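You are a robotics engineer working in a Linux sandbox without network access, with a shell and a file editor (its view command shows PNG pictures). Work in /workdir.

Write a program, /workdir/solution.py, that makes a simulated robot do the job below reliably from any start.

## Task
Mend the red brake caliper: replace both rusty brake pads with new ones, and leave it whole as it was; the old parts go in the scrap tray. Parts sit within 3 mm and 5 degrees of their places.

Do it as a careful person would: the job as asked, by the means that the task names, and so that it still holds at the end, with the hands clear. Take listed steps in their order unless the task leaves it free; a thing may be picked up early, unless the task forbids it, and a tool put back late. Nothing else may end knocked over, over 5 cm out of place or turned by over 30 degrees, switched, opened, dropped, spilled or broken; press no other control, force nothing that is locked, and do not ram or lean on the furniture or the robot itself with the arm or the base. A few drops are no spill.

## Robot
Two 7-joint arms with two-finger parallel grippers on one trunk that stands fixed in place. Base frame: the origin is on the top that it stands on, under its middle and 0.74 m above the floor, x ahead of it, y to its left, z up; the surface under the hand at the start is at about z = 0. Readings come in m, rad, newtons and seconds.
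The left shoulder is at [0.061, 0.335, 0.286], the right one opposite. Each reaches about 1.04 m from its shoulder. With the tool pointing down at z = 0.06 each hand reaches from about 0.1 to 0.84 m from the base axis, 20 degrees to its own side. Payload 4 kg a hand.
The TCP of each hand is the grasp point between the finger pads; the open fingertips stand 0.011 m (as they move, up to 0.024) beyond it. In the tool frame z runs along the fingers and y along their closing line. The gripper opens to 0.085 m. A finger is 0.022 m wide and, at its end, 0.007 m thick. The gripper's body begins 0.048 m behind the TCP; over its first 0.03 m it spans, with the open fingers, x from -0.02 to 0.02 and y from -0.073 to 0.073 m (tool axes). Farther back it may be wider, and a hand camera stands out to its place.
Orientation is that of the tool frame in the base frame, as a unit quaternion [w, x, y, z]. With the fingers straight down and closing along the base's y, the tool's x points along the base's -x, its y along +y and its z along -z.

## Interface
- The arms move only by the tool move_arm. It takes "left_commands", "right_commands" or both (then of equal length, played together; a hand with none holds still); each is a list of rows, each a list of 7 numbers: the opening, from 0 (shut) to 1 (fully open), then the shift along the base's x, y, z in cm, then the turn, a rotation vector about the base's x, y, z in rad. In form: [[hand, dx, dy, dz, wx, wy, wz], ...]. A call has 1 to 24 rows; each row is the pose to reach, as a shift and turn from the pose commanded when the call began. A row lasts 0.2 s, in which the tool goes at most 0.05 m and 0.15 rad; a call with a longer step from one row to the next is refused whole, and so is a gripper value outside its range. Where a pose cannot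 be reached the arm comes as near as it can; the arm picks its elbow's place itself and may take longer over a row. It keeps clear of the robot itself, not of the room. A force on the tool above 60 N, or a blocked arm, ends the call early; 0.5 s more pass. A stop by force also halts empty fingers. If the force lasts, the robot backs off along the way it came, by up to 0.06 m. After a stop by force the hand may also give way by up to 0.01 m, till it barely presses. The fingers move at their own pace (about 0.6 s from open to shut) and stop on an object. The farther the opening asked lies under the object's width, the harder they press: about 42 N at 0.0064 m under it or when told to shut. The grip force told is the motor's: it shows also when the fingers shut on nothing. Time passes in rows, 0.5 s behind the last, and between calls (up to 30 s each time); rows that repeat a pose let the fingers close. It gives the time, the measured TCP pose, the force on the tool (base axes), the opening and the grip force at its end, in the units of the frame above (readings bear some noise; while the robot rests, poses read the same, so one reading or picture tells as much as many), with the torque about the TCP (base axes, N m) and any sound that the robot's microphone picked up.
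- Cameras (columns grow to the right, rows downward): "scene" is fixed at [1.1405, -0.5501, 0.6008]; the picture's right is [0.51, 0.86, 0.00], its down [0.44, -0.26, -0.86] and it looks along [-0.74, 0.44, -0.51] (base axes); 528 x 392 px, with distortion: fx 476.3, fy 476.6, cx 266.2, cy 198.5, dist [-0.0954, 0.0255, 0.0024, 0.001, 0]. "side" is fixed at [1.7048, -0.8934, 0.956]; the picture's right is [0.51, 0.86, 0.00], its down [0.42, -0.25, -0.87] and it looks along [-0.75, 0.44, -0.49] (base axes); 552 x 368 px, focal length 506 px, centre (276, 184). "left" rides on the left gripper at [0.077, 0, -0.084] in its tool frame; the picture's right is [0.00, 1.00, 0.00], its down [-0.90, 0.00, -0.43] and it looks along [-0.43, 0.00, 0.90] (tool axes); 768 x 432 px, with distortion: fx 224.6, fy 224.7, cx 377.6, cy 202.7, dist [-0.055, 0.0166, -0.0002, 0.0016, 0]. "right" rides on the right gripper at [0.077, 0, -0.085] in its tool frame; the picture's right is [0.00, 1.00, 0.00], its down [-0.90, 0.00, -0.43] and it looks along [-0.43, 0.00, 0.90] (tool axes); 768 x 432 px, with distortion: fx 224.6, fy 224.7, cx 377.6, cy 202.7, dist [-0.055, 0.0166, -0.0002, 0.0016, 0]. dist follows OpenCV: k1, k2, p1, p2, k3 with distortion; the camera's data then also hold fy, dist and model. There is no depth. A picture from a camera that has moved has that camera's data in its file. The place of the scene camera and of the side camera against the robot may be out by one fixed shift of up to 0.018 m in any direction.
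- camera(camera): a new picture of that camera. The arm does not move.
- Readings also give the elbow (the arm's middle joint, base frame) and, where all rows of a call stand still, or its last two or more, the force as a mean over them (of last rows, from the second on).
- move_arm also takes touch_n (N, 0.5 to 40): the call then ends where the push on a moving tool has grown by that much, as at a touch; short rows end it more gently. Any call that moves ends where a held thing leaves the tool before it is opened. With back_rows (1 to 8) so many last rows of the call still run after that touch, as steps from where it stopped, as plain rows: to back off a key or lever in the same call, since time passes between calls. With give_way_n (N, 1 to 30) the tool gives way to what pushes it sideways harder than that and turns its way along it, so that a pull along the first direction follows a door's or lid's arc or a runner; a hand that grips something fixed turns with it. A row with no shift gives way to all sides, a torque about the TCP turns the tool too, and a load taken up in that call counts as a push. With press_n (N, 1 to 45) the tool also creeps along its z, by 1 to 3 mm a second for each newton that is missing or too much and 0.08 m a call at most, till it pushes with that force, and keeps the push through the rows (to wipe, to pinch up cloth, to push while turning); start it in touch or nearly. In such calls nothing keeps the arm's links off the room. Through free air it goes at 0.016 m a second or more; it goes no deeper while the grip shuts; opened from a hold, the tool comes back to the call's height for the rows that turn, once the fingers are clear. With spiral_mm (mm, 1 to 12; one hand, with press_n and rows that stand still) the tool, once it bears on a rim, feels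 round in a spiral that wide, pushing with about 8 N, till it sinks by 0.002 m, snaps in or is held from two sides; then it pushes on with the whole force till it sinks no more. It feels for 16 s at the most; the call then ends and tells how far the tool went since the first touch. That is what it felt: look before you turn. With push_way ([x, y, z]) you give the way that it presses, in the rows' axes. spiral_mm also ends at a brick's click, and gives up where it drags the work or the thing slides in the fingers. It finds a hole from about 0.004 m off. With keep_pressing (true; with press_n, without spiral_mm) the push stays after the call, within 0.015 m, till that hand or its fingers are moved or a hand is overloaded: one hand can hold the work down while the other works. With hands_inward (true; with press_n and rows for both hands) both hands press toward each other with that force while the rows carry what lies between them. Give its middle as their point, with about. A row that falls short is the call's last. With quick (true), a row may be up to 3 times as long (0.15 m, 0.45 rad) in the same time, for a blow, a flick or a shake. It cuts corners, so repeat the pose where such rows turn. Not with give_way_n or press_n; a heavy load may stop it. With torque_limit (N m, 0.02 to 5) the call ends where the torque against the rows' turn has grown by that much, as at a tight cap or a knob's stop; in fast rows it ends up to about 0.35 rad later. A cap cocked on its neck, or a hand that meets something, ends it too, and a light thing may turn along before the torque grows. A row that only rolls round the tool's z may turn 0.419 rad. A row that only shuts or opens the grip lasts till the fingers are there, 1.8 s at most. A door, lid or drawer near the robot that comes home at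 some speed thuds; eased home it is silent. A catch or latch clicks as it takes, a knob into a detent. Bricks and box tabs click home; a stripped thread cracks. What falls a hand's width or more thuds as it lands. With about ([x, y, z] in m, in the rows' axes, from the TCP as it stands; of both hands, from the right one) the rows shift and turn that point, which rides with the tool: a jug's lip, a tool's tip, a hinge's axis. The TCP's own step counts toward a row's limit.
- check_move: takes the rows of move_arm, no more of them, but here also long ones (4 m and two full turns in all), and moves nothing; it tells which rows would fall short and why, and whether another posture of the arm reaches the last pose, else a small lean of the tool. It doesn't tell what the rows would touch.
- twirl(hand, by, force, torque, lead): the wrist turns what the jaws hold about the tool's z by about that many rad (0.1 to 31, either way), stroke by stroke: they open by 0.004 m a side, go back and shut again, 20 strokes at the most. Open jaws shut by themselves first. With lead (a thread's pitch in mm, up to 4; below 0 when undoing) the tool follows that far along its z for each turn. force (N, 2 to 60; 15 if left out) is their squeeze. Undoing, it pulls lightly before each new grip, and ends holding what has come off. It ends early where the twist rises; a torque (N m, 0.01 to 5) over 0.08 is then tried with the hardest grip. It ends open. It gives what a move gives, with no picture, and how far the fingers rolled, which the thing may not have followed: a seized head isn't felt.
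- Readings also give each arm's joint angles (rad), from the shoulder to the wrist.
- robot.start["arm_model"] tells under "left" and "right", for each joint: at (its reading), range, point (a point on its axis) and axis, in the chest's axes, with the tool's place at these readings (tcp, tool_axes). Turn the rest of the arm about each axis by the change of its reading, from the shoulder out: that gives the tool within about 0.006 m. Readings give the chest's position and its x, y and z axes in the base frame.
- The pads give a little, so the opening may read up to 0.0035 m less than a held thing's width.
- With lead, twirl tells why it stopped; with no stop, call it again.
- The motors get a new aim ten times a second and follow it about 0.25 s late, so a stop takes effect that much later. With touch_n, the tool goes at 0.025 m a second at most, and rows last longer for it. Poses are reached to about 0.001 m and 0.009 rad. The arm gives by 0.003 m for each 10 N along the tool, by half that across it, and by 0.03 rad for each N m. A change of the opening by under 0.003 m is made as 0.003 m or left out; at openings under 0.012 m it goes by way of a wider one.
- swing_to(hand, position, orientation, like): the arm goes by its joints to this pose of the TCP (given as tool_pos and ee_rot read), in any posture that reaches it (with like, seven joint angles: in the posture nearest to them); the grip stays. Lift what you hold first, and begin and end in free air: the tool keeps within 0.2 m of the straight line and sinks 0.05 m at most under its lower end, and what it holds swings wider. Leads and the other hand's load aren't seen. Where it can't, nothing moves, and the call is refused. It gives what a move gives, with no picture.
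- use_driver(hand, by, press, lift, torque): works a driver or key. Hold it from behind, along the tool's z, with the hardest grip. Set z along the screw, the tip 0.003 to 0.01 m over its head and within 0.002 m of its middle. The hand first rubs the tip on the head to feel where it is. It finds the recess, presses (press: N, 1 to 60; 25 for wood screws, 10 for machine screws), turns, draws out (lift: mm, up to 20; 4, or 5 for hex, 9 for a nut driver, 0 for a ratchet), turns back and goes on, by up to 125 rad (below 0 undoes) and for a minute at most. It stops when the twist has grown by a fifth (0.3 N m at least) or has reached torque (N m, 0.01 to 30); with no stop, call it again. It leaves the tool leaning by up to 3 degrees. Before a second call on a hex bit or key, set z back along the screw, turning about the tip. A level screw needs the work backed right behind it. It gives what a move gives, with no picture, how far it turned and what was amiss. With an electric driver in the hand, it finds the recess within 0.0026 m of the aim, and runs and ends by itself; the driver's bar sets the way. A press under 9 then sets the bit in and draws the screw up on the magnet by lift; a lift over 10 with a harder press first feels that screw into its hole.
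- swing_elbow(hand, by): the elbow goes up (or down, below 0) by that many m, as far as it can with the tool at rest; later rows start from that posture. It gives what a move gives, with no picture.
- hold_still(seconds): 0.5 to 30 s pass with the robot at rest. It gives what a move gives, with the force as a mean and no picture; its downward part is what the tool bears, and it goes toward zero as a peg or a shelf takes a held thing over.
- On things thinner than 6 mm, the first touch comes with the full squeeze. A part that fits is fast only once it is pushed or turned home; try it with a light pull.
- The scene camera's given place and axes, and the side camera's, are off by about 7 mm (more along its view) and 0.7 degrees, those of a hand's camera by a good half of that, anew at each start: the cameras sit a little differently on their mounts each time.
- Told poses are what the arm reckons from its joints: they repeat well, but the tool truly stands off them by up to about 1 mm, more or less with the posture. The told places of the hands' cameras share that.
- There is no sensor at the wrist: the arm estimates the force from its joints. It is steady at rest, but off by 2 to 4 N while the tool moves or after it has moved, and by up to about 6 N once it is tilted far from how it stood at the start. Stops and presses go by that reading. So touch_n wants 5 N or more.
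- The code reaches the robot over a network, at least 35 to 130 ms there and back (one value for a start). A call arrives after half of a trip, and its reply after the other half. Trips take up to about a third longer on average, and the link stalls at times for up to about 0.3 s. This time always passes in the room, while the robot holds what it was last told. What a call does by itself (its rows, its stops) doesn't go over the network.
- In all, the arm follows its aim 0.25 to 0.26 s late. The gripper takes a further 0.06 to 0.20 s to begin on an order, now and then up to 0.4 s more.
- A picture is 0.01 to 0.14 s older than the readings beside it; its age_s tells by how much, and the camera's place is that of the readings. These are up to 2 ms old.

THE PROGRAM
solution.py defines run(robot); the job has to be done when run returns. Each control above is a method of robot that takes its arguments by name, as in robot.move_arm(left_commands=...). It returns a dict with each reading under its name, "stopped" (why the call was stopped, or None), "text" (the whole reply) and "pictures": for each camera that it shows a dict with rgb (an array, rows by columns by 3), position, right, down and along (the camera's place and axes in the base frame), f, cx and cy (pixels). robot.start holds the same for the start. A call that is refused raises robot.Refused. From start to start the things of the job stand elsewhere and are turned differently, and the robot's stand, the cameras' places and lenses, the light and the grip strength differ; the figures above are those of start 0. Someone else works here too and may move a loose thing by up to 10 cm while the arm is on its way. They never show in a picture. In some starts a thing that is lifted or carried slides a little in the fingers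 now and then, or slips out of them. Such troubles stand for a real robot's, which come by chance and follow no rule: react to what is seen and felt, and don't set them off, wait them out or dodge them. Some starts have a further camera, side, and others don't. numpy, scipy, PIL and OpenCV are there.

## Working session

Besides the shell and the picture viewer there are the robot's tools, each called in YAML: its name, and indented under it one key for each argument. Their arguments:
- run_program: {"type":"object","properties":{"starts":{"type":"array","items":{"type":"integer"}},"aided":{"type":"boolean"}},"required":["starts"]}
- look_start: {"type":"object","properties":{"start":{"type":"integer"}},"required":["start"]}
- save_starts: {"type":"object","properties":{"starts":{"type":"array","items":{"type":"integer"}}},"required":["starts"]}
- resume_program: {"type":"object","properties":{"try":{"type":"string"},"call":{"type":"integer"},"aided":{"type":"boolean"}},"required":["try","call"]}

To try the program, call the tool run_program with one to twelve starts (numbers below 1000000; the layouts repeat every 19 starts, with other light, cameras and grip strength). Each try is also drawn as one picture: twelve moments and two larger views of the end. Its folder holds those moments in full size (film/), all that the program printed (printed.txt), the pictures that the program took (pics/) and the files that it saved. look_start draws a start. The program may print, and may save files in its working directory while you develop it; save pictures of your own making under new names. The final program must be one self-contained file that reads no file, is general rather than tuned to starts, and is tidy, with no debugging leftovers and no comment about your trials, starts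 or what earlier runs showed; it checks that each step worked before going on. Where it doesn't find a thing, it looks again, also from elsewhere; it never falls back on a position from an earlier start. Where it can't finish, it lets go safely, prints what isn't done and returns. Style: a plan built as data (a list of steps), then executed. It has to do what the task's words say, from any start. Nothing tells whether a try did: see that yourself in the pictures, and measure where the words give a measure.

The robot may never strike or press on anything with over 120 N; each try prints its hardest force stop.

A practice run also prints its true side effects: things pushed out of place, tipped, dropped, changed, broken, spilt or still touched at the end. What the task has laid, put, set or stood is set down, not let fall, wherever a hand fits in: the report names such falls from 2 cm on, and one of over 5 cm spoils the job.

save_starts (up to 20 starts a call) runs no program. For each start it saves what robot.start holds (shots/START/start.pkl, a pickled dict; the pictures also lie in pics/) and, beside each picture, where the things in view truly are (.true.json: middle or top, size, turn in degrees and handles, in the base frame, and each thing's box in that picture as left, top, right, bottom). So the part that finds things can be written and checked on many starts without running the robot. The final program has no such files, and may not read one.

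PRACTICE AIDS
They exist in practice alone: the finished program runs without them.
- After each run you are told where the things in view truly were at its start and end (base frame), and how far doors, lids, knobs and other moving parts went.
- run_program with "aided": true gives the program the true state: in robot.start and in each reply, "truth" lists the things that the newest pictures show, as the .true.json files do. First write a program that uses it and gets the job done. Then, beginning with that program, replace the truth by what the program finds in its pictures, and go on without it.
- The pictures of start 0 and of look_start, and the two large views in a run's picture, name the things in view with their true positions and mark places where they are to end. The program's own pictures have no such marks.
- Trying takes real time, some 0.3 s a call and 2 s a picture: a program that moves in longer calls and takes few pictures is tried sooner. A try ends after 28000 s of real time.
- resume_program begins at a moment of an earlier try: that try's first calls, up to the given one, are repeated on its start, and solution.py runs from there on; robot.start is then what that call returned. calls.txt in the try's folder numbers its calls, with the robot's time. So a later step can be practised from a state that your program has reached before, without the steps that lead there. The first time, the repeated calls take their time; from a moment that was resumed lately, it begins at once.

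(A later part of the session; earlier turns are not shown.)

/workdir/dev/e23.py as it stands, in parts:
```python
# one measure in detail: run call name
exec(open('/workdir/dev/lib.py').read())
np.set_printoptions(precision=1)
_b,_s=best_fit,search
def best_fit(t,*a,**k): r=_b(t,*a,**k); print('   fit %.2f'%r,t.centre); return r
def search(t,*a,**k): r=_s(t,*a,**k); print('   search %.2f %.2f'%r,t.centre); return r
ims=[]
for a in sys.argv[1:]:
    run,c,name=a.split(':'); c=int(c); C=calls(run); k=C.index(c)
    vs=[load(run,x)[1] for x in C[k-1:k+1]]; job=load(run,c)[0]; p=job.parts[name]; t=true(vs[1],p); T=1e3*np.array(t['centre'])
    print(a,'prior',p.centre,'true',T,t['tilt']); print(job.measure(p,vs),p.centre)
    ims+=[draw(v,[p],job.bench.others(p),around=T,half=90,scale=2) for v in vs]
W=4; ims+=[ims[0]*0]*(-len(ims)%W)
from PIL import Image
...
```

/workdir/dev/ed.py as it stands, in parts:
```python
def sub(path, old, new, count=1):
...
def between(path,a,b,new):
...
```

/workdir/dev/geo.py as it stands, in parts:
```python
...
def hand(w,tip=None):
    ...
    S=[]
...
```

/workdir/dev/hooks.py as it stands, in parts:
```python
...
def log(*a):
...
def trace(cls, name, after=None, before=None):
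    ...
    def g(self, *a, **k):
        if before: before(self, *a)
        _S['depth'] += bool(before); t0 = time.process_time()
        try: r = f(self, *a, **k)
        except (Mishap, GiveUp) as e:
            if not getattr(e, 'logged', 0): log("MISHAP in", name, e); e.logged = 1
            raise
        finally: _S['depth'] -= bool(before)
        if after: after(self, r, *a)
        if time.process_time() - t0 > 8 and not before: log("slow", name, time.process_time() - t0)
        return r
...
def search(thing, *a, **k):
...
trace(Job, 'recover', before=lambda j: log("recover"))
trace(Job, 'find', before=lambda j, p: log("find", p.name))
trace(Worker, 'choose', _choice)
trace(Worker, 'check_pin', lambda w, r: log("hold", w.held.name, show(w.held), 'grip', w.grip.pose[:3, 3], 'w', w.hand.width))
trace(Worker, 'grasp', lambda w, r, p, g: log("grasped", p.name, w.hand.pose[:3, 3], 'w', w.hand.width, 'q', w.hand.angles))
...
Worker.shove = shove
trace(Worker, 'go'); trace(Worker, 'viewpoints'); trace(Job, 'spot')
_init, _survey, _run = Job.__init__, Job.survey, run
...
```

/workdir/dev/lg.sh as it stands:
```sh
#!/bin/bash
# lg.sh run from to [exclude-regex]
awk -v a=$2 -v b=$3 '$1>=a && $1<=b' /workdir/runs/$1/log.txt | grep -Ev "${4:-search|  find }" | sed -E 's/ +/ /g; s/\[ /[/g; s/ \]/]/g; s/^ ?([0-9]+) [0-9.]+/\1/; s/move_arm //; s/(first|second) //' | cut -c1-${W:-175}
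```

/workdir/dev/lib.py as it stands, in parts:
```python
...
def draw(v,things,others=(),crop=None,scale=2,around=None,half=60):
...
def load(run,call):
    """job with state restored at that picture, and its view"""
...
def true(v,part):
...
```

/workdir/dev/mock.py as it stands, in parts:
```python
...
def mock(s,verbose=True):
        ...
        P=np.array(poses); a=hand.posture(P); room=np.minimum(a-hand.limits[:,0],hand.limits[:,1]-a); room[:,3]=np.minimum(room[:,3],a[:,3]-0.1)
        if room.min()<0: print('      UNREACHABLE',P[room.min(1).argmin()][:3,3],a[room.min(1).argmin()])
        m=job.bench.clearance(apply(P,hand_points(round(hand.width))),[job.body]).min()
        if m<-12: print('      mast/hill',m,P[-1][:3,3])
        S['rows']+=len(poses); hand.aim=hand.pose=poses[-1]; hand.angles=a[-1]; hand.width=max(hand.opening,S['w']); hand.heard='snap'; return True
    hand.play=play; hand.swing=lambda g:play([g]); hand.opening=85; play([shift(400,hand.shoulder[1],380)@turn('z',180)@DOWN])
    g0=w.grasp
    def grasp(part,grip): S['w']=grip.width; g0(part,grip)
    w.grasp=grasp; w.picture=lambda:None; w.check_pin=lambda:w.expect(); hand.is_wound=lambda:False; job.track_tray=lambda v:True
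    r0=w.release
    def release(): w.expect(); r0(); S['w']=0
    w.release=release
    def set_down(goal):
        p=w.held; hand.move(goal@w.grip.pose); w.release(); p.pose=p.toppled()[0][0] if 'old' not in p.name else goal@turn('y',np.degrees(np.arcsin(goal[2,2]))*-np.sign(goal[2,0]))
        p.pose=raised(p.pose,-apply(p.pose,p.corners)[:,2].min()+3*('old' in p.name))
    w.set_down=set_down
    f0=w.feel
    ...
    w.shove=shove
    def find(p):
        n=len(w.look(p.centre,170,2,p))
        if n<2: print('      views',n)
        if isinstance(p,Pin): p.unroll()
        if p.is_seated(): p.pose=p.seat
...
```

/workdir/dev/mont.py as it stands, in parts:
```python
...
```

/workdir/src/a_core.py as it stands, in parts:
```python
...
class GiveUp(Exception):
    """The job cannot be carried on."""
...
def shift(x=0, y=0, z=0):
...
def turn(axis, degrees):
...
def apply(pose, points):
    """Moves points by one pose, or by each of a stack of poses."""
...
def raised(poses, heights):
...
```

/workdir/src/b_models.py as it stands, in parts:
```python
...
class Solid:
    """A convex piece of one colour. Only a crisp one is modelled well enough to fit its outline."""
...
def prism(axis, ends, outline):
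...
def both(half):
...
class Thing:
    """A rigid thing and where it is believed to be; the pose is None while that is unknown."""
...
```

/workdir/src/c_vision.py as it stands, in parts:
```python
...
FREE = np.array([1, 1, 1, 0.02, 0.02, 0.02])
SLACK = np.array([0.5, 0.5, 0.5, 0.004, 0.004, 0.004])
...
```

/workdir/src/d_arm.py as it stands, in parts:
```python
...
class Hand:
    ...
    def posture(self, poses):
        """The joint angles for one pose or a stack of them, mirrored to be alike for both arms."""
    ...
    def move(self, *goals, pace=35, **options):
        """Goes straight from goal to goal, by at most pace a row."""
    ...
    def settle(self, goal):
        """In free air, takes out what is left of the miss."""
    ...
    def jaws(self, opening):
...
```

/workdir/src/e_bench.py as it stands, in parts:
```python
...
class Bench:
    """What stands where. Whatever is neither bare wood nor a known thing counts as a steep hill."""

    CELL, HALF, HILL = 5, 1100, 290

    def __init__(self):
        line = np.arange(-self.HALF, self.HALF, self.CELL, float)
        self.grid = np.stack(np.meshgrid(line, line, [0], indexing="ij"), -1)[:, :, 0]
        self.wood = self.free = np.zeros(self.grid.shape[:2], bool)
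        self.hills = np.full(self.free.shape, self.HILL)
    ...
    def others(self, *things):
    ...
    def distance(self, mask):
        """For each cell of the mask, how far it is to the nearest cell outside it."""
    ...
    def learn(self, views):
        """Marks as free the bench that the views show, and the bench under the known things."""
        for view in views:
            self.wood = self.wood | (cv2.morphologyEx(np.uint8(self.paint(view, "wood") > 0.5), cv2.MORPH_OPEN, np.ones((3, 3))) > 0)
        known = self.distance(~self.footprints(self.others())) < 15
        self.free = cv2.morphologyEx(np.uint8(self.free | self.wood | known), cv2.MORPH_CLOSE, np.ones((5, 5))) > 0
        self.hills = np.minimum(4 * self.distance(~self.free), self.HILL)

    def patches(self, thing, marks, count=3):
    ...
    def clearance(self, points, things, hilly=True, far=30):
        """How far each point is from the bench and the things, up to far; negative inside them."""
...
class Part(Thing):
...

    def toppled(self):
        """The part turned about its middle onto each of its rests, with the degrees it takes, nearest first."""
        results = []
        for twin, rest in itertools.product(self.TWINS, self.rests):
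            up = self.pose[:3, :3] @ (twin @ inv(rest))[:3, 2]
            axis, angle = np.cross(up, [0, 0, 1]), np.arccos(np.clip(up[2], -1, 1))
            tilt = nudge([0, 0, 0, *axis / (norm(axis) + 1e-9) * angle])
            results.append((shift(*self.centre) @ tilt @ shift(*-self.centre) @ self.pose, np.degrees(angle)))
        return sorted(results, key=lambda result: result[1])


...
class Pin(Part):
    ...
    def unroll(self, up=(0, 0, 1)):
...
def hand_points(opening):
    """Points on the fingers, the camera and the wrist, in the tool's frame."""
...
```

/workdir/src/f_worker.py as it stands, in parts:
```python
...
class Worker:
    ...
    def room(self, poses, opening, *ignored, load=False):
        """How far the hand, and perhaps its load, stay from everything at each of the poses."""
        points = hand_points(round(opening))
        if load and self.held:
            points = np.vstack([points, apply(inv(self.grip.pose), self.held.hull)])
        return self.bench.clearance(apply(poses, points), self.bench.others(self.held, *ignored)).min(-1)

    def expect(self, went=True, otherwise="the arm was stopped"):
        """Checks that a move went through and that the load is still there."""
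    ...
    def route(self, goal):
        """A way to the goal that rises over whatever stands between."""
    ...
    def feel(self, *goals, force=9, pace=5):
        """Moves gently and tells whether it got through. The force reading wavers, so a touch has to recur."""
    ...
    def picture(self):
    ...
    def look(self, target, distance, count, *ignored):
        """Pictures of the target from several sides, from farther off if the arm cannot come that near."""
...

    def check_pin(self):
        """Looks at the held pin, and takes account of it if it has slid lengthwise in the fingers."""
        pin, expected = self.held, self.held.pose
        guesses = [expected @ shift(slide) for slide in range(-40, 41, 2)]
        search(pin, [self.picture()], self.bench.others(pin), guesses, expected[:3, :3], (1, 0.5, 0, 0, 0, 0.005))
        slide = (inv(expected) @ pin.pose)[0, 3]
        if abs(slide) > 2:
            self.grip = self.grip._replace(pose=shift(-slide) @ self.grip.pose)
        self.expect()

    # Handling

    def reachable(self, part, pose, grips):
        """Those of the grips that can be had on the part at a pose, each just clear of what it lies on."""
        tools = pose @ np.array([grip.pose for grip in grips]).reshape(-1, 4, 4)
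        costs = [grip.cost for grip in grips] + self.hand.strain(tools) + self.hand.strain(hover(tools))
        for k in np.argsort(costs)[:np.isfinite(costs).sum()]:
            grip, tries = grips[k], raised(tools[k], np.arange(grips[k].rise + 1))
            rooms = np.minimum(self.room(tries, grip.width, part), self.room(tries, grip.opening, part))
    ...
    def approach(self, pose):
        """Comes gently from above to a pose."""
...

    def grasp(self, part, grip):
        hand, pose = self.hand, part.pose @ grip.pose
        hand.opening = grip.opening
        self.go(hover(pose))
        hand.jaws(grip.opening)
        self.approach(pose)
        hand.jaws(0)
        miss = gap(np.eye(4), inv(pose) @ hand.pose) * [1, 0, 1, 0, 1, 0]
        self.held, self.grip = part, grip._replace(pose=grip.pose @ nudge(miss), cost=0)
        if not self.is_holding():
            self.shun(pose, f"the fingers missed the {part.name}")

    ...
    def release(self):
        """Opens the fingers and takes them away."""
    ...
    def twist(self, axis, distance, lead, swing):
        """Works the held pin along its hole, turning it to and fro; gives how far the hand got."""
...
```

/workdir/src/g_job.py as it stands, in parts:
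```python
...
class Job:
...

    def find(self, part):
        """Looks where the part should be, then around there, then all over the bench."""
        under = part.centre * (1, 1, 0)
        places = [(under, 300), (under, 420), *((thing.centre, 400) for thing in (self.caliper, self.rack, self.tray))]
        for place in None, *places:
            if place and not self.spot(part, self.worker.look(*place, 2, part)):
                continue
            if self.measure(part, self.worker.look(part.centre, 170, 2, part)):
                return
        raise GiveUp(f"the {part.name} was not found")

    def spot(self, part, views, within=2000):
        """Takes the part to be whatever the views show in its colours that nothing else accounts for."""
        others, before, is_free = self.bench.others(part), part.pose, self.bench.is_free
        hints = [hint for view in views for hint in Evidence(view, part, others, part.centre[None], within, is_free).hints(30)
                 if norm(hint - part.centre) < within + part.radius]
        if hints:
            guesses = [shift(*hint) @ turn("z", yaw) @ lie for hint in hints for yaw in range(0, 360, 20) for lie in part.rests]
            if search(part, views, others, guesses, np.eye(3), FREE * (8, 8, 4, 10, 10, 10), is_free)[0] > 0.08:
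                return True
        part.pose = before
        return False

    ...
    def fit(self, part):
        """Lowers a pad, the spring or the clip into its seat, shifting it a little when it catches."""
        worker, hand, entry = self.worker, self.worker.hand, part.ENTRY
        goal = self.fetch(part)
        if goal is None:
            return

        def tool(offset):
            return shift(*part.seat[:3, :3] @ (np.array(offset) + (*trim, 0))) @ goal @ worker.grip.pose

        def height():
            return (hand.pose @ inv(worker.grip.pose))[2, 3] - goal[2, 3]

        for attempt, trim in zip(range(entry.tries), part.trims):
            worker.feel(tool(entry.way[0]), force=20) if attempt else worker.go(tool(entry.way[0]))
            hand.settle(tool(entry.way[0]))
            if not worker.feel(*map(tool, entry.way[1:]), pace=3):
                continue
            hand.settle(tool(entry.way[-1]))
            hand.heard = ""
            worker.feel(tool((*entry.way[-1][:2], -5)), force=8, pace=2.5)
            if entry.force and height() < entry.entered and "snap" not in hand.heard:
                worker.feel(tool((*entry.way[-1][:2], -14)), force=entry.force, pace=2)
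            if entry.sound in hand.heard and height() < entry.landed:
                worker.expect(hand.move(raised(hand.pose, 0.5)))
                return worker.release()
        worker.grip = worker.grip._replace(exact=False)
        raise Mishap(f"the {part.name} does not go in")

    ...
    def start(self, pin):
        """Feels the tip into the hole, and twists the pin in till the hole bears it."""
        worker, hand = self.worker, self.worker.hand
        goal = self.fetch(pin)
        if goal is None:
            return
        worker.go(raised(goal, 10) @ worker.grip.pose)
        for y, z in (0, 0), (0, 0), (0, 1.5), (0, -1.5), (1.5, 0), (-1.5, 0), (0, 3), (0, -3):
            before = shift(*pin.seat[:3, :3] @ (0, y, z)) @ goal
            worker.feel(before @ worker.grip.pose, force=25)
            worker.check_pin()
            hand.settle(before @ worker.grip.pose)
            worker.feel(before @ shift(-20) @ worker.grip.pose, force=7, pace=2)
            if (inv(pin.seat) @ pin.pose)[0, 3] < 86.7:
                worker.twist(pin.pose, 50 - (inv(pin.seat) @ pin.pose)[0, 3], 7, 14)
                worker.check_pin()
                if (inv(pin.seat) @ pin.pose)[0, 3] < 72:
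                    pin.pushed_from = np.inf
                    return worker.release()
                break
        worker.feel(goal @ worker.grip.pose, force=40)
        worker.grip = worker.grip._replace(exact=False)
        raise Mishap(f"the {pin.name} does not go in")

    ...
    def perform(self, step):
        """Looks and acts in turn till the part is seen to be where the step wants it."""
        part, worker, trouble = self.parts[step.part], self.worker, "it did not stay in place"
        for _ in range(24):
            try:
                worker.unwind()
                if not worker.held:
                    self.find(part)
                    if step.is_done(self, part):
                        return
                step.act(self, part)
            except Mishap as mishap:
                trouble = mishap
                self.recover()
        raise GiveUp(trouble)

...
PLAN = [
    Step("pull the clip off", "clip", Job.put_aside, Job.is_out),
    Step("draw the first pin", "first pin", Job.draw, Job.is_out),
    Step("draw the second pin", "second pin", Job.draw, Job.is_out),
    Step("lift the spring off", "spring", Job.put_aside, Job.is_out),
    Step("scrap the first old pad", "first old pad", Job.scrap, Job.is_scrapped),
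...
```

View /tmp/m.png

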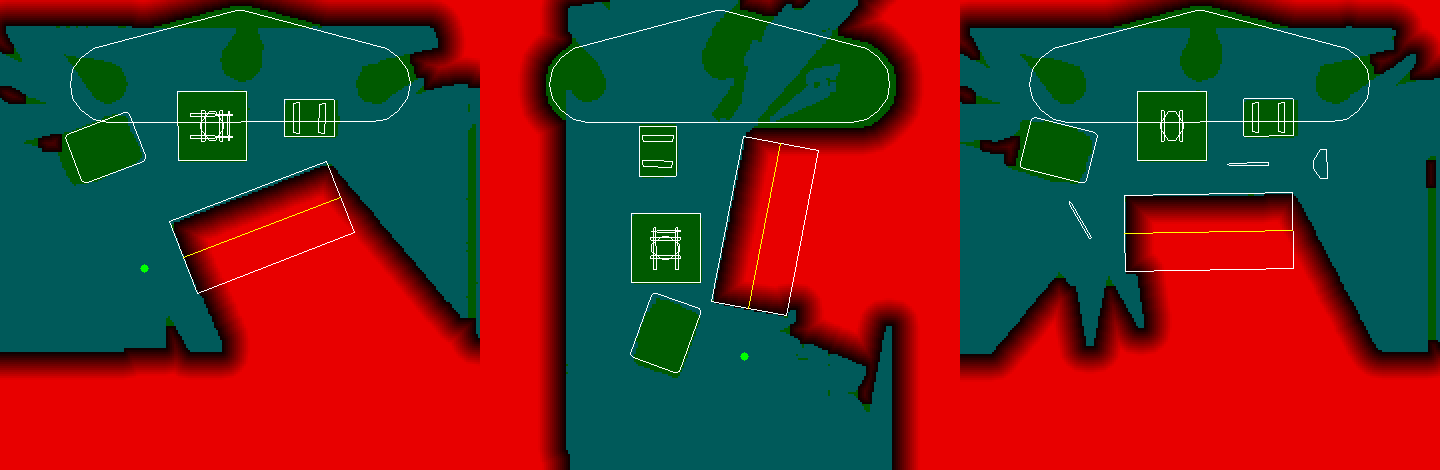

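```bash
cd /workdir && cat > /tmp/t.py <<'EOF'
exec(open('/workdir/dev/lib.py').read())
np.set_printoptions(precision=0)
for run,c0,c1 in (('025_start1',179,182),('025_start1',541,544),('025_start3',51,54)):
    job,v=load(run,c1); goal=job.worker.hand.aim; q1=job.worker.hand.angles
    job,v=load(run,c0); w=job.worker; h=w.hand
    t=[t for t in v.truth if t['name']=='leaflet'][0]
    L=Thing('l',[Solid('x',prism(0,both(210),[(-96,0),(96,0),(0,265)]))],shift(*1e3*np.array(t['centre'][:2]))@turn('z',t['yaw']))
    P=np.array([h.aim,*w.route(goal)]); pts=hand_points(85)
    R=job.bench.clearance(apply(P,pts),[L],hilly=False,far=100); k=np.unravel_index(R.argmin(),R.shape)
    print(run,c0,'from',h.aim[:3,3],'to',goal[:3,3],'min',R.min().round(),'row',k[0],'of',len(P),'hand pt',pts[k[1]],'leaflet pt',apply(inv(L.pose)@P[k[0]],pts[k[1]]),'rows',R.min(1))
    print('   q',h.angles.round(2)*10,h.posture(h.aim)*10,q1*10,h.posture(goal)*10, h.links)
EOF
python3 /tmp/t.py
```

```text
025_start1 179 from [ 397. -302.   75.] to [169. -69. 164.] min -21.0 row 5 of 36 hand pt [100. -25. -68.] leaflet pt [189.  -3. 156.] rows [ 39.  39.  26.   9.  -6. -21. -11.  -2.   2.  19.  16.   5.   3.  11.  17.  23.  30.  34.  38.  39.  33.  35.  47.  59.  71.  85.  98. 100. 100. 100. 100. 100. 100.
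 100. 100. 100.]
   q [ 1.  5. -0. 22.  0.  5. -5.] [ 1.  5.  0. 22.  0.  5. -5.] [  5.   2.   8.  22.  -2.   8. -19.] [ 12.   2.   0.  22.   0.   8. -22.] [421. 314. 310.]
025_start1 541 from [135. -69. 164.] to [ 396. -300.   73.] min -12.0 row 31 of 39 hand pt [ 17. -74. -33.] leaflet pt [198. -15. 182.] rows [100. 100. 100. 100. 100. 100. 100. 100. 100. 100.  92.  82.  72.  62.  53.  43.  34.  25.  16.   7.  -1.   3.   3.   3.  10.  24.  20.  22.  17.   4.  -9. -12. -10.
  -5.   6.  16.  27.  38.  38.]
   q [13.  1.  0. 22. -0.  8. 21.] [13.  1.  0. 22. -0.  8. 21.] [ 2.  5. -1. 22.  1.  5.  2.] [ 1.  5.  0. 22. -0.  5.  4.] [421. 314. 310.]
025_start3 51 from [728.  61.  79.] to [731.  44.  78.] min -16.0 row 0 of 24 hand pt [ 100.   25. -112.] leaflet pt [194. -12. 167.] rows [-16. -16. -14. -11.  -9.  -7. -12. -10.  -7.  -2.   3.   9.  16.  23.  25.  25.  26.  27.  31.  29.  30.  32.  33.  33.]
   q [  6.  13.   2.   3.  -3.  13. -25.] [  6.  13.   0.   4.  -1.  13. -25.] [ 4. 12.  1.  5.  1. 12. -6.] [ 5. 12.  0.  5.  1. 12. -6.] [421. 314. 310.]
```

```bash
cd /workdir && python3 dev/e23.py "025_start3:444:first pin" "025_start3:460:first pin" "025_start3:470:first pin"; dev/lg.sh 025_start3 470 560 'search|find|fit|judge' | cut -c1-150
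```

```text
025_start3:444:first pin prior [ 561.4 -163.3   95.5] true [ 613. -160.   27.] 101
   search 0.02 0.69 [ 566.1 -157.6   38.4]
   fit 0.40 [ 566.8 -157.9   37.5]
   search 0.02 0.69 [ 566.8 -157.9   37.5]
   search 0.36 0.95 [ 646.7 -161.2   19.2]
   fit 0.54 [ 646.  -161.3   18.7]
   search 0.34 0.95 [ 646.  -161.3   18.7]
True [ 646.  -161.3   18.7]
025_start3:460:first pin prior [ 646.  -161.3   18.7] true [ 613. -159.   27.] 101
   search 0.29 0.95 [ 646.2 -160.7   21.4]
   fit 0.59 [ 645.2 -160.4   17. ]
   search 0.23 0.92 [ 645.2 -160.4   17. ]
   search 0.30 0.87 [ 647.5 -185.8    7.6]
   fit 0.34 [ 647.7 -184.5    5.4]
   search 0.30 0.87 [ 645.9 -184.1    7.4]
   fit 0.29 [ 646.  -183.3    7.4]
   search 0.27 0.86 [ 646.  -183.3    7.4]
True [ 645.2 -160.4   17. ]
025_start3:470:first pin prior [ 638.9 -160.6   17. ] true [ 613. -159.   27.] 101
   search 0.31 0.94 [ 641.3 -158.7   26.9]
   fit 0.54 [ 640.6 -158.5   25.5]
   search 0.30 0.94 [ 640.6 -158.5   25.5]
   search 0.40 0.95 [ 611.6 -162.3   14.9]
   fit 0.82 [ 612.1 -162.3   16.4]
   search 0.40 0.96 [ 612.1 -162.3   16.4]
True [ 612.1 -162.3   16.4]
470 measure pin True [612.1 -162.3 16.4] ypr [1.1 -0.9 -0.] err [-0.9 -3.3 -10.6] true yaw -95.0 tilt 101
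470 choose: none
470 choose grip [45.1 -0. 21.] [-0. 0. -10.] w 11 cost 2.27 goal [460.2 -280. 4.4] tool z [0.3 0. -10.] q [0.1 0.7 0. 1.9 -0. 0.5 0.1]
481 grasped pin [656.9 -161.1 38.2] w 10.80 q [0.5 1. -0.5 1.2 0.5 1.1 -0.]
486 ! [504.8 -279.6 26.4] [0.4 -3. 2.9] touch 6
488 ! [504.8 -279.9 26.2] [-0.1 -1.9 3.8] touch 6
488 release pin [460.2 -280. 3.9] ypr [0. -1.6 -0.2] [-0.1 -1.9 3.8]
494 measure pin True [459.2 -279.6 4.2] ypr [-0.2 -1.7 -0.] err [-0.8 -0.6 0.2] true yaw -90.0 tilt 88
494 choose grip [3.2 0. 22.] [-0. 0. -10.] w 6 cost 0.00 goal [568.7 -163.1 96.] tool z [-0. -0. -10.] q [0.3 0.7 0. 1.4 0. 1. 0.3]
505 grasped pin [460.9 -280.1 26.4] w 5.90 q [0.4 0.7 -0.4 2. 0.5 0.5 -0.4]
509 hold pin [572.1 -163.5 95.] ypr [0.1 -0. -0.] seat [100.6 -0.4 -0.9] err [4.1 -0.5 0.] true yaw -90.0 tilt 90 grip [-2.1 0. 22.] w 5.90
513 ! [558.4 -162.9 118.] [2.6 -0.5 -0.4] touch 7
515 ! [558.4 -162.8 118.3] [1.2 0.1 0.2] touch 7
515 felt pin [88.8 0.2 0.3] 7
517 hold pin [552. -163.9 95.4] ypr [0.1 0.1 -0.1] seat [80.6 -0.8 -0.4] err [-12. -0.9 0.4] true yaw -90.0 tilt 90 grip [14.2 0. 22.] w 5.50
520 ! [555.8 -157.6 117.8] [-0.3 -0.5 -0.2] stopped in row 3 (right hand): the held thing left the tool; the commanded pose is now the measured one
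520 MISHAP in twist the pin slipped out of the fingers
520 recover
526 measure pin False [541.4 -163. 96.4] ypr [0. -0.1 -14.3] seat [70. 0.1 0.5] err [-35.6 3. 61.4] true yaw -65.0 tilt 114
536 measure pin True [259.2 -160.8 26.2] ypr [81. -21. 0.] err [-81.8 38.2 22.2] true yaw -6.0 tilt 88
536 choose: none
536 choose grip [49.4 0. 16.4] [-2.6 -0. -9.7] w 11 cost 3.02 goal [460.2 -280. 4.4] tool z [-2.3 -0. -9.7] q [0.1 0.9 0. 1.6 0. 0.9 0.1]
547 MISHAP in grasp the fingers missed the pin
547 recover
553 measure pin True [190.5 -162.7 17.7] ypr [84.2 -17.3 0.] err [-150.5 36.3 13.7] true yaw -6.0 tilt 88
553 choose: none
553 choose grip [46.5 -6.9 20.3] [-0. 4.1 -9.1] w 11 cost 3.21 goal [560.2 -279.9 4.4] tool z [-1.8 3.7 -9.1] q [-0.1 1. 0. 1.2 0.4 1.1 -0.8]
```

View /tmp/m.png

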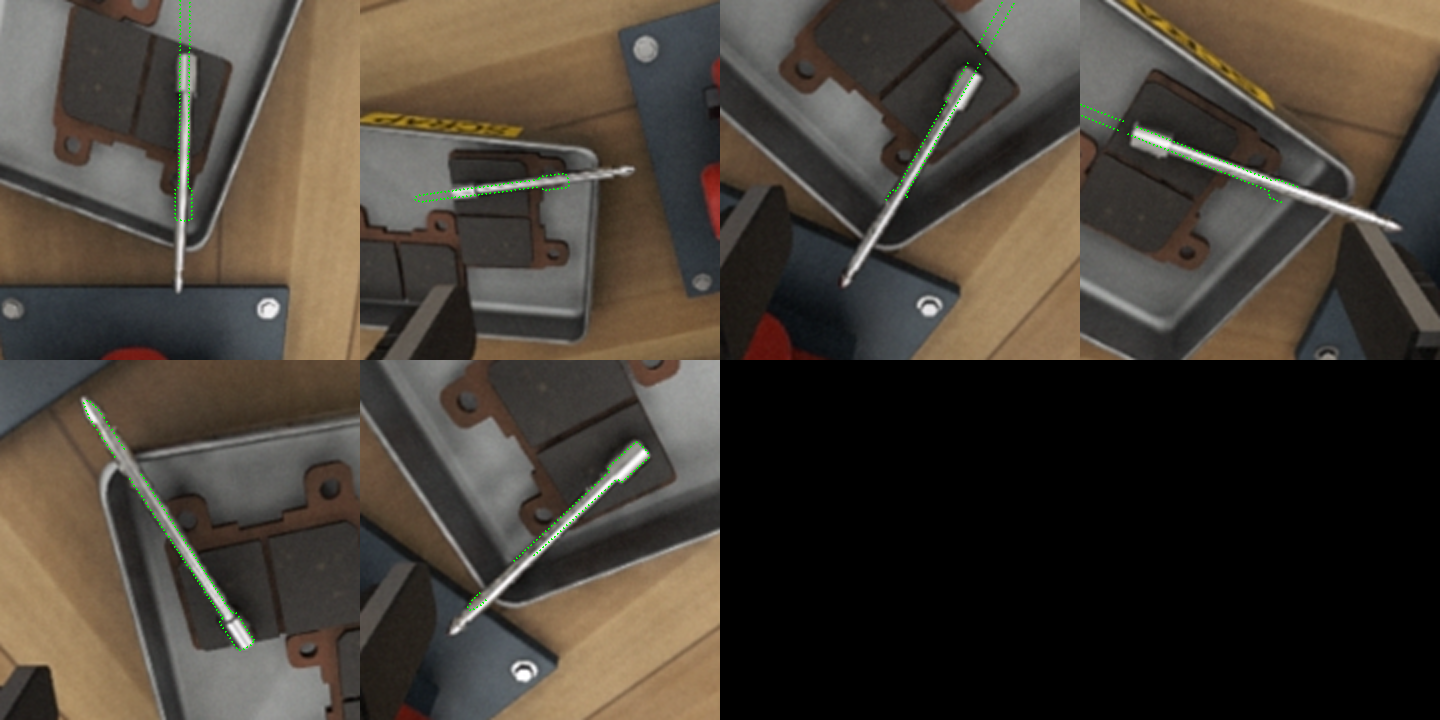

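```bash
cd /workdir && cat > /tmp/t.py <<'EOF'
exec(open('/workdir/dev/lib.py').read())
import re
from PIL import Image
np.set_printoptions(precision=1)
ims=[]
for run in ('025_start3','025_start15','025_start6','025_start1'):
  for l in open(f'/workdir/runs/{run}/log.txt'):
    m=re.match(r'\s*(\d+)\s+\S+\s+hold ',l)
    if not m: continue
    job,v=load(run,int(m.group(1))); p=job.worker.held; t=true(v,p); T=1e3*np.array(t['centre'])
    p.pose=job.worker.hand.pose@inv(job.worker.grip.pose); e=(p.centre-T)@p.pose[:3,:3]
    print(run,v.call,'prior err',e,'tool x along pin',(job.worker.grip.pose[0,0]).round(1))
    p.pose=shift(*(T-p.centre))@p.pose
    if len(ims)<12: ims.append(draw(v,[p],job.bench.others(p),crop=(288,70,468,430),scale=1.3))
ims+=[ims[0]*0]*(-len(ims)%6)
Image.fromarray(np.vstack([np.hstack(ims[i:i+6]) for i in range(0,len(ims),6)])).save('/tmp/m.png')
EOF
python3 /tmp/t.py
```

```text
025_start3 434 prior err [-0.9 -0.6 -0.9] tool x along pin 1.0
025_start3 509 prior err [-0.2 -0.5  0. ] tool x along pin 1.0
025_start3 517 prior err [ 4.4 -0.8  0.4] tool x along pin 1.0
025_start15 580 prior err [-0.1  1.4 -1.8] tool x along pin -1.0
025_start15 597 prior err [-2.5  1.5 -0.1] tool x along pin -1.0
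025_start15 645 prior err [-1.3  0.5 -0.7] tool x along pin 1.0
025_start15 676 prior err [-9.   0.5 -1.6] tool x along pin 1.0
025_start6 481 prior err [ 1.  -0.  -0.5] tool x along pin -1.0
025_start6 521 prior err [-3.5  0.  -1.4] tool x along pin -1.0
025_start6 568 prior err [-0.6  0.7 -0. ] tool x along pin -1.0
025_start6 609 prior err [-4.5  0.2 -1.6] tool x along pin -1.0
025_start1 424 prior err [-1.1 -0.1  0.5] tool x along pin -1.0
025_start1 449 prior err [-8.8  0.1  1.2] tool x along pin -1.0
025_start1 562 prior err [ 0.4 -0.3 -0.3] tool x along pin 1.0
025_start1 580 prior err [-1.8 -0.4 -0.8] tool x along pin 1.0
```

View /tmp/m.png

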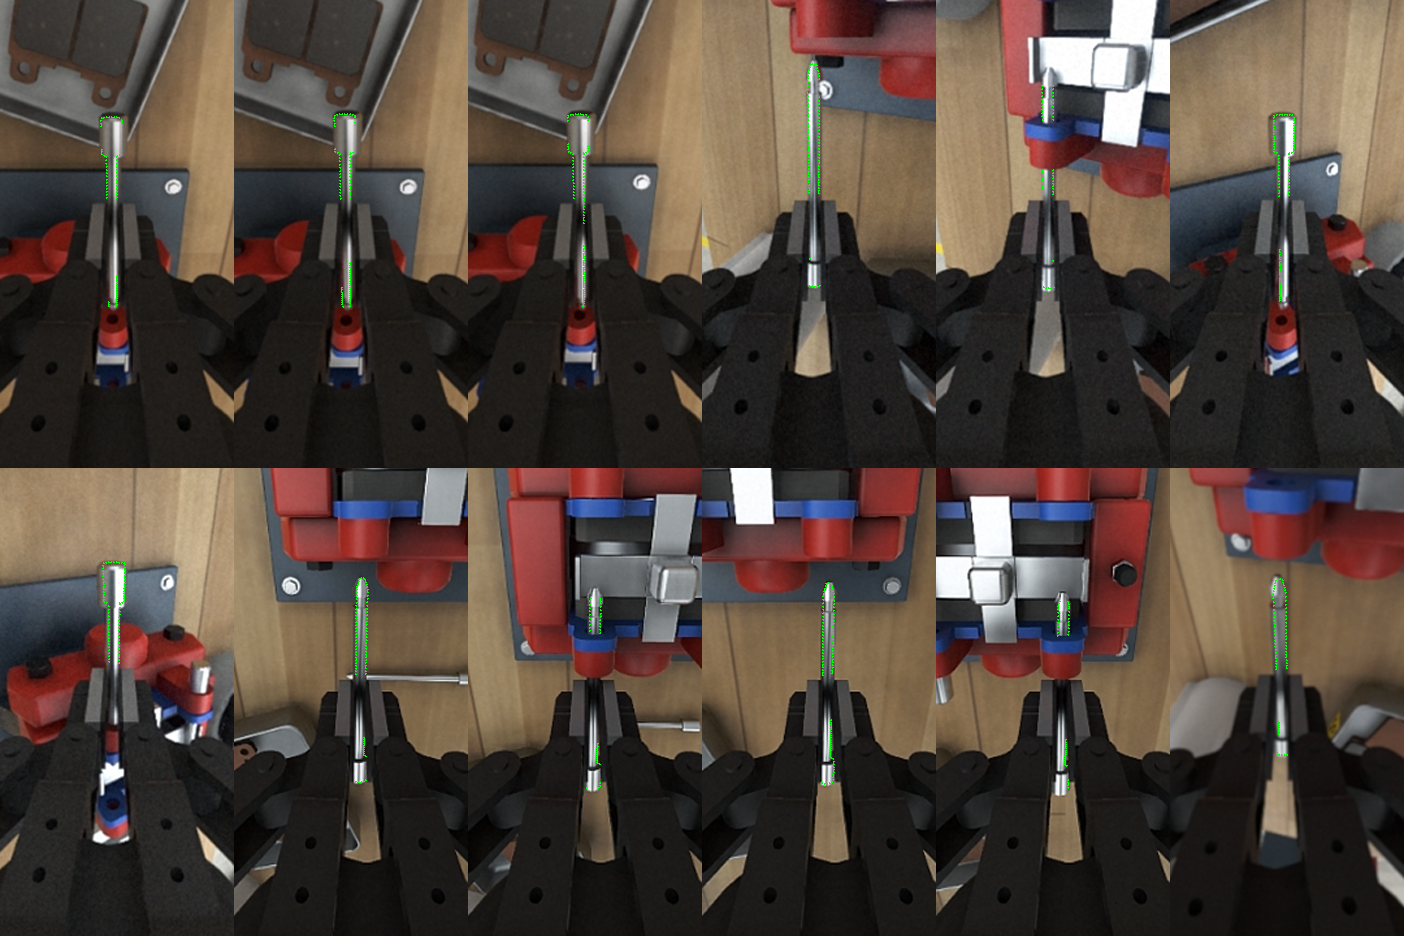

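```bash
cd /workdir && cat > /tmp/p1.py <<'EOF'
exec(open('/workdir/dev/ed.py').read())
sub('e_bench.py','''        self.hills = np.minimum(4 * self.distance(~self.free), self.HILL)
''','''        depth = self.distance(~self.free)
        self.hills = np.minimum(np.minimum(20 * depth, 4 * cv2.dilate(depth, np.ones((25, 25)))), self.HILL)
''')
sub('e_bench.py','counts as a steep hill."""','counts as a steep hill,\n    which is the higher the broader it is."""')
between('f_worker.py','    def check_pin(self):','    # Handling','')
sub('f_worker.py','''        return self.bench.clearance(apply(poses, points), self.bench.others(self.held, *ignored)).min(-1)
''','''        margins = np.clip(-40 - points[:, 2], 0, 120) / 10
        return (self.bench.clearance(apply(poses, points), self.bench.others(self.held, *ignored)) - margins).min(-1)
''')
sub('f_worker.py','''"""How far the hand, and perhaps its load, stay from everything at each of the poses."""''','''"""How far the hand, and perhaps its load, stay from everything at each pose; the wrist wants a margin."""''')
sub('f_worker.py','''        self.approach(pose)
        hand.jaws(0)
''','''        self.approach(pose)
        above = apply(pose, hand_points(round(grip.opening)))[:, 2].min()
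        if above < 3:
            hand.move(raised(pose, -above - 0.5), pace=1.5, touch_n=6)
        hand.jaws(0)
''')
sub('f_worker.py','''    def grasp(self, part, grip):
''','''    def grasp(self, part, grip):
        """Shuts the fingers on the part; on a flat one, with their tips down on the bench."""
''')
between('g_job.py','        for y, z in (0, 0), (0, 0), (0, 1.5)','        worker.feel(goal @ worker.grip.pose, force=40)','''        for (z, y), _ in zip(pin.trims, range(6)):
            before = shift(*pin.seat[:3, :3] @ (0, y, z)) @ goal
            worker.feel(before @ worker.grip.pose, force=25)
            hand.settle(before @ worker.grip.pose)
            worker.feel(before @ shift(-20) @ worker.grip.pose, force=7, pace=2)
            if (inv(pin.seat) @ pin.pose)[0, 3] < 86.7:
                worker.twist(pin.pose, 48 - (inv(pin.seat) @ pin.pose)[0, 3], 7, 14)
                slides = [pin.pose @ shift(slide) for slide in range(0, 41, 2)]
                search(pin, [worker.picture()], self.bench.others(pin), slides, pin.pose[:3, :3], SLACK)
                if (inv(pin.seat) @ pin.pose)[0, 3] < 72:
                    pin.pushed_from = np.inf
                    return worker.release()
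                break
''')
sub('g_job.py','for (z, y), _ in zip(pin.trims, range(6)):','for z, y in itertools.islice(pin.trims, 6):')
sub('g_job.py','for attempt, trim in zip(range(entry.tries), part.trims):','for attempt, trim in enumerate(itertools.islice(part.trims, entry.tries)):')
sub('g_job.py','''    def find(self, part):
        """Looks where the part should be, then around there, then all over the bench."""''','''    def find(self, part, sides):
        """Looks from so many sides where the part should be, then around there, then all over the bench."""''')
sub('g_job.py','self.worker.look(part.centre, 170, 2, part)','self.worker.look(part.centre, 170, sides, part)')
sub('g_job.py','self.worker.look(*place, 2, part)','self.worker.look(*place, 3, part)')
sub('g_job.py','''        part, worker, trouble = self.parts[step.part], self.worker, "it did not stay in place"
''','''        part, worker, trouble = self.parts[step.part], self.worker, None
''')
sub('g_job.py','self.find(part)','self.find(part, 4 if trouble else 2)')
sub('g_job.py','raise GiveUp(trouble)','raise GiveUp(trouble or f"the {part.name} did not stay in place")')
sub('g_job.py','''            if search(part, views, others, guesses, np.eye(3), FREE * (8, 8, 4, 10, 10, 10), is_free)[0] > 0.08:
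''','''            search(part, views, others, guesses, np.eye(3), FREE * (8, 8, 8, 10, 10, 10), is_free)
            if search(part, views, others, part.doubles(), np.eye(3), FREE * (4, 4, 4, 6, 6, 6), is_free)[0] > 0.08:
''')
sub('e_bench.py','''    def toppled(self):
        """The part turned''','''    def doubles(self):
        """The poses in which the part would look much the same as it does now."""
        return [self.pose]

    def toppled(self):
        """The part turned''')
sub('e_bench.py','''    def toppled(self):
        self.unroll()''','''    def doubles(self):
        self.unroll()
        return [self.pose @ shift(slide) @ turn("z", yaw) for slide in range(-60, 61, 5) for yaw in (0, 180)]

    def toppled(self):
        self.unroll()''')
EOF
python3 /tmp/p1.py
python3 - <<'EOF'
s=open('/workdir/dev/mock.py').read()
s=s.replace("w.check_pin=lambda:w.expect(); ","globals()['search']=lambda *a:(1,1); ").replace("def find(p):","def find(p,sides):")
open('/workdir/dev/mock.py','w').write(s)
s=open('/workdir/dev/hooks.py').read()
i=s.index("trace(Worker, 'check_pin'"); s=s[:i]+s[s.index('\n',i)+1:]
s=s.replace("before=lambda j, p: log(\"find\", p.name)","before=lambda j, p, n: log(\"find\", p.name)")
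s=s.replace("trace(Worker, 'go');","for _n in ('start', 'fit', 'take', 'put_aside', 'scrap', 'draw', 'insert'):\n    for _k, _s in enumerate(PLAN):\n        if _s.act is getattr(Job, _n): PLAN[_k] = _s._replace(act=lambda j, p, _n=_n: getattr(j, _n)(p))\n    trace(Job, _n)\ntrace(Worker, 'go');")
s=s.replace("if time.process_time() - t0 > 8 and not before","if time.process_time() - t0 > 12 and not before")
open('/workdir/dev/hooks.py','w').write(s)
EOF
python3 dev/e23.py "025_start3:444:first pin" "025_start3:460:first pin" "025_start3:526:first pin" "025_start3:536:first pin"; (python3 dev/mock.py q 1 3 6 2 4 5 > /tmp/a.txt 2>&1 & python3 dev/mock.py q 15 7 8 9 10 12 > /tmp/b.txt 2>&1; wait); cat /tmp/a.txt /tmp/b.txt | uniq -c | sed -E 's/ +/ /g' | cut -c1-130
```

```text
025_start3:444:first pin prior [ 561.4 -163.3   95.5] true [ 613. -160.   27.] 101
   search 0.02 0.69 [ 566.1 -157.6   38.4]
   fit 0.40 [ 566.8 -157.9   37.5]
   search 0.02 0.69 [ 566.8 -157.9   37.5]
   search 0.40 0.94 [ 609.7 -160.2   27.4]
   search 0.43 0.96 [ 612.5 -160.5   25.7]
   fit 0.86 [ 613.2 -160.1   25.6]
   search 0.41 0.95 [ 613.2 -160.1   25.6]
True [ 613.2 -160.1   25.6]
025_start3:460:first pin prior [ 646.  -161.3   18.7] true [ 613. -159.   27.] 101
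   search 0.29 0.95 [ 646.2 -160.7   21.4]
   fit 0.59 [ 645.2 -160.4   17. ]
   search 0.23 0.92 [ 645.2 -160.4   17. ]
   search 0.29 0.92 [ 646.5 -160.5   19.4]
   search 0.34 0.96 [ 612.4 -159.8   25.1]
   fit 0.95 [ 612.2 -159.5   26. ]
   search 0.33 0.96 [ 612.2 -159.5   26. ]
True [ 612.2 -159.5   26. ]
025_start3:526:first pin prior [ 541.4 -163.    96.4] true [ 577. -166.   35.] 114
   search -0.37 0.43 [ 475.5 -164.8   93.4]
   fit 0.14 [ 476.  -164.9   93.4]
   search -0.01 0.57 [ 537.4 -172.9   77.1]
   fit 0.24 [ 537.3 -171.9   74.9]
   search -0.02 0.57 [ 537.3 -171.8   74.9]
   search 0.28 0.79 [ 551.3 -166.    39.1]
   search 0.35 0.90 [ 575.5 -167.4   39.6]
   fit 0.68 [ 576.1 -167.4   34.3]
   search 0.37 0.92 [ 576.1 -167.4   34.3]
True [ 576.1 -167.4   34.3]
025_start3:536:first pin prior [ 211.8 -157.9   29.2] true [ 341. -199.    4.] 88
   search 0.23 0.85 [ 205.8 -141.5   31.2]
   fit 0.29 [ 211.8 -155.8   29.1]
   search 0.03 0.79 [ 211.9 -155.8   29. ]
   search 0.25 0.87 [ 258.9 -161.1   21.9]
   search 0.24 0.85 [ 261.9 -160.1   24.9]
   fit 0.36 [ 260.3 -161.2   27.4]
   search 0.18 0.86 [ 260.3 -161.2   27.4]
True [ 260.3 -161.2   27.4]
Still running in the background as job /tmp/bash_jobs.1000/a11809e2195c (pid 4298).
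```

View /tmp/m.png

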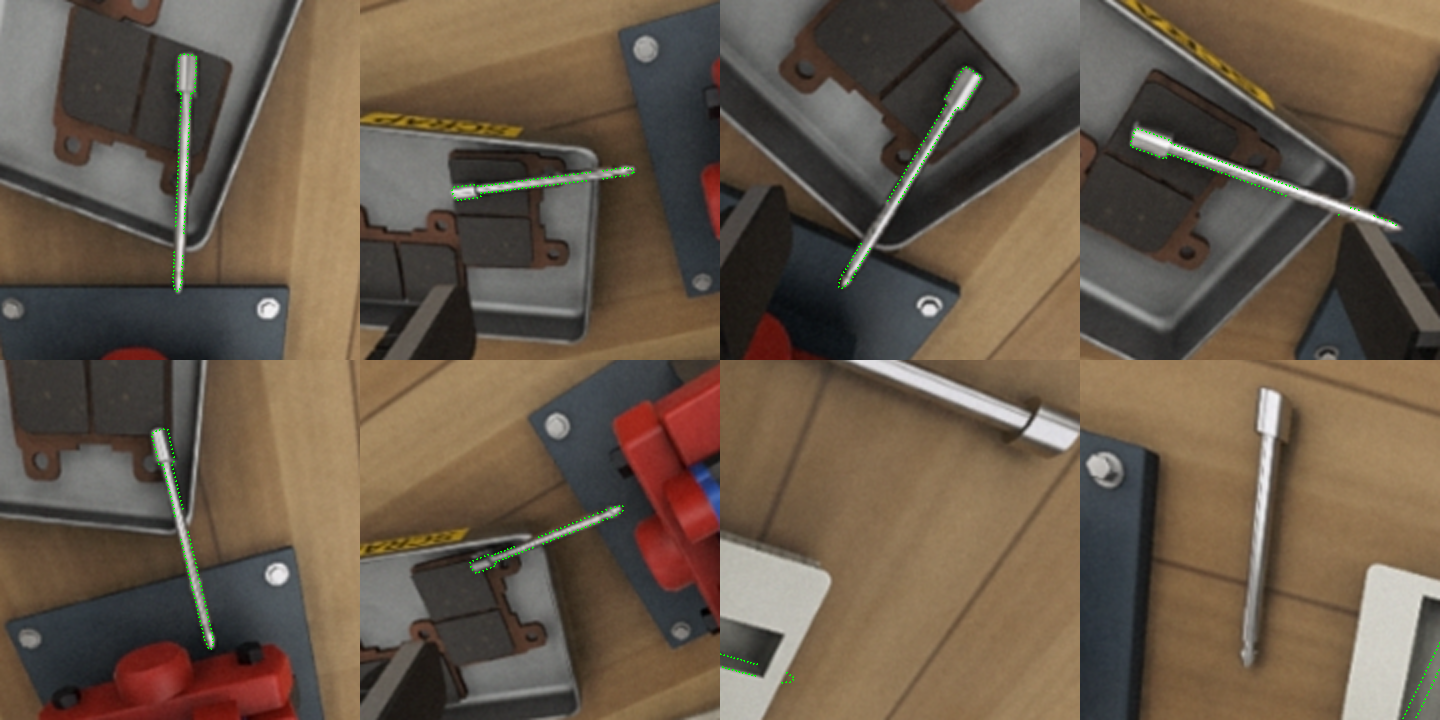

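```bash
cd /workdir && kill -- -$(cat /tmp/bash_jobs.1000/a11809e2195c/pid); cat /tmp/a.txt /tmp/b.txt | uniq -c | head -20; timeout 60 python3 -u dev/mock.py v 3 2>&1 | sed -E 's/ +/ /g' | cut -c1-130 | uniq -c | head -40
```

```text
      1       UNREACHABLE [ 230.5 -219.8  362.9] [ 0.6  0.4  0.   1.6  0.   2.1 -0.2]
      1    none
      1 start 1 rows 3421 cpu 12
      1       UNREACHABLE [715.3  15.1 261.5] [ 0.5  1.2  0.   0.1 -0.   1.7 -2.7]
      1 start 3 rows 2832 cpu 6
     72    none
      1 GIVE UP pull the clip off there is no way to move the clip
      1 start 6 rows 940 cpu 383
      1 start 2 rows 2840 cpu 6
      1 start 4 rows 2650 cpu 7
      1    none
      1       UNREACHABLE [714.   49.7 253.7] [ 0.4  1.2  0.   0.   0.4  1.7 -2.3]
      1       UNREACHABLE [722.9   0.1 267.2] [ 0.5  1.2  0.   0.  -0.1  1.8 -2.7]
      1       UNREACHABLE [719.8  -0.9 266.2] [ 0.5  1.2  0.   0.  -0.1  1.8 -2.6]
      1       UNREACHABLE [722.9   0.1 267.2] [ 0.5  1.2  0.   0.  -0.1  1.8 -2.7]
      1 start 5 rows 2850 cpu 12
      1 pull the clip off
      1  grip [-9.5 0. 24.5] w 20 c 0.1 z [ 0.5 0. -0.9] goal [800. 40. 3.] z [ 0.4 0.7 -0.5] strain 0.0 1.2s
      1 draw the first pin
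      1  grip [51. 0. 17.] w 11 c 0.0 z [-0. 0. -1.] goal [ 472. -162.5 96. ] z [-0. 0. -1.] strain 0.0 0.0s
      1  grip [23.5 -0. 17. ] w 6 c 0.0 z [-0. 0. -1.] goal [ 507. -162.5 96. ] z [-0. 0. -1.] strain 0.0 0.0s
      1  grip [23.5 -0. 17. ] w 6 c 0.0 z [-0. 0. -1.] goal [ 460.2 -280. 4.4] z [ 0. -0. -1.] strain 0.0 0.0s
      1 draw the second pin
      1  grip [51. -3.5 16.6] w 11 c 0.6 z [-0. 0.2 -1. ] goal [ 472. -107.5 96. ] z [-0. 0.2 -1. ] strain 0.0 0.0s
      1  grip [23.5 -3.5 16.6] w 6 c 0.6 z [-0. 0.2 -1. ] goal [ 507. -107.5 96. ] z [-0. 0.2 -1. ] strain 0.0 0.0s
      1  grip [23.5 0. 17. ] w 6 c 0.0 z [-0. 0.2 -1. ] goal [ 340. -200.2 4.4] z [-0. -0. -1.] strain 0.1 0.1s
      1 lift the spring off
      1  grip [ 0. 0. 34.] w 14 c 0.0 z [-0. 0. -1.] goal [ 600. -280. 0.] z [-0. -0. -1.] strain 0.0 0.1s
      1 scrap the first old pad
      1  grip [ 4. 0. 57.] w 8 c 0.0 z [-0. -0. -1.] goal [667. -82.9 6. ] z [ 0.2 0.7 -0.7] strain 0.0 0.1s
      1 scrap the second old pad
      1  grip [ 4. 0. 57.] w 8 c 0.0 z [ 0. 0. -1.] goal [ 744. -171.1 14. ] z [ 0.7 -0.2 -0.7] strain 0.0 0.1s
      1 fit the first new pad
      1  grip [ 7.5 1.5 56.9] w 15 c 1.5 z [ 0. -0.1 -1. ] goal [ 496. -135. 40.] z [ 0. 0.1 -1. ] strain 0.0 0.0s
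      1 fit the second new pad
      1  grip [ 7.5 1.5 56.9] w 15 c 0.4 z [ 0. -0.1 -1. ] goal [ 444. -135. 40.] z [ 0. -0.1 -1. ] strain 0.0 0.0s
      1 put the spring back
      1  grip [ 0. 0. 34.] w 14 c 0.0 z [-0. 0. -1.] goal [ 470. -135. 84.] z [-0. 0. -1.] strain 0.0 0.0s
      1 push the first pin home
      1  grip [ 3.2 0. 22. ] w 6 c 0.0 z [ 0. 0. -1.] goal [ 569. -162.5 96. ] z [-0. 0. -1.] strain 0.0 0.0s
      1  grip [68. -2. 18.] w 0 c 0.0 z [-0. -0. -1.] goal [ 518. -162.5 96. ] z [-0. 0. -1.] strain 0.0 0.0s
      1 push the second pin home
      1  grip [ 3.2 0. 22. ] w 6 c 0.0 z [ 0. -0. -1.] goal [ 569. -107.5 96. ] z [-0. 0.2 -1. ] strain 0.0 0.0s
      1  grip [68. -2. 18.] w 0 c 0.0 z [-0. -0. -1.] goal [ 518. -107.5 96. ] z [-0. 0. -1.] strain 0.0 0.0s
      1 snap the clip on
      1  UNREACHABLE [715.3 15.1 261.5] [ 0.5 1.2 0. 0.1 -0. 1.7 -2.7]
      1  grip [-20.5 0. 24.5] w 20 c 0.0 z [ 0.4 0.7 -0.5] goal [ 429. -135. 106.] z [ 0.5 -0. -0.9] strain 0.2 0.0s
      1 start 3 rows 2832 cpu 5
```

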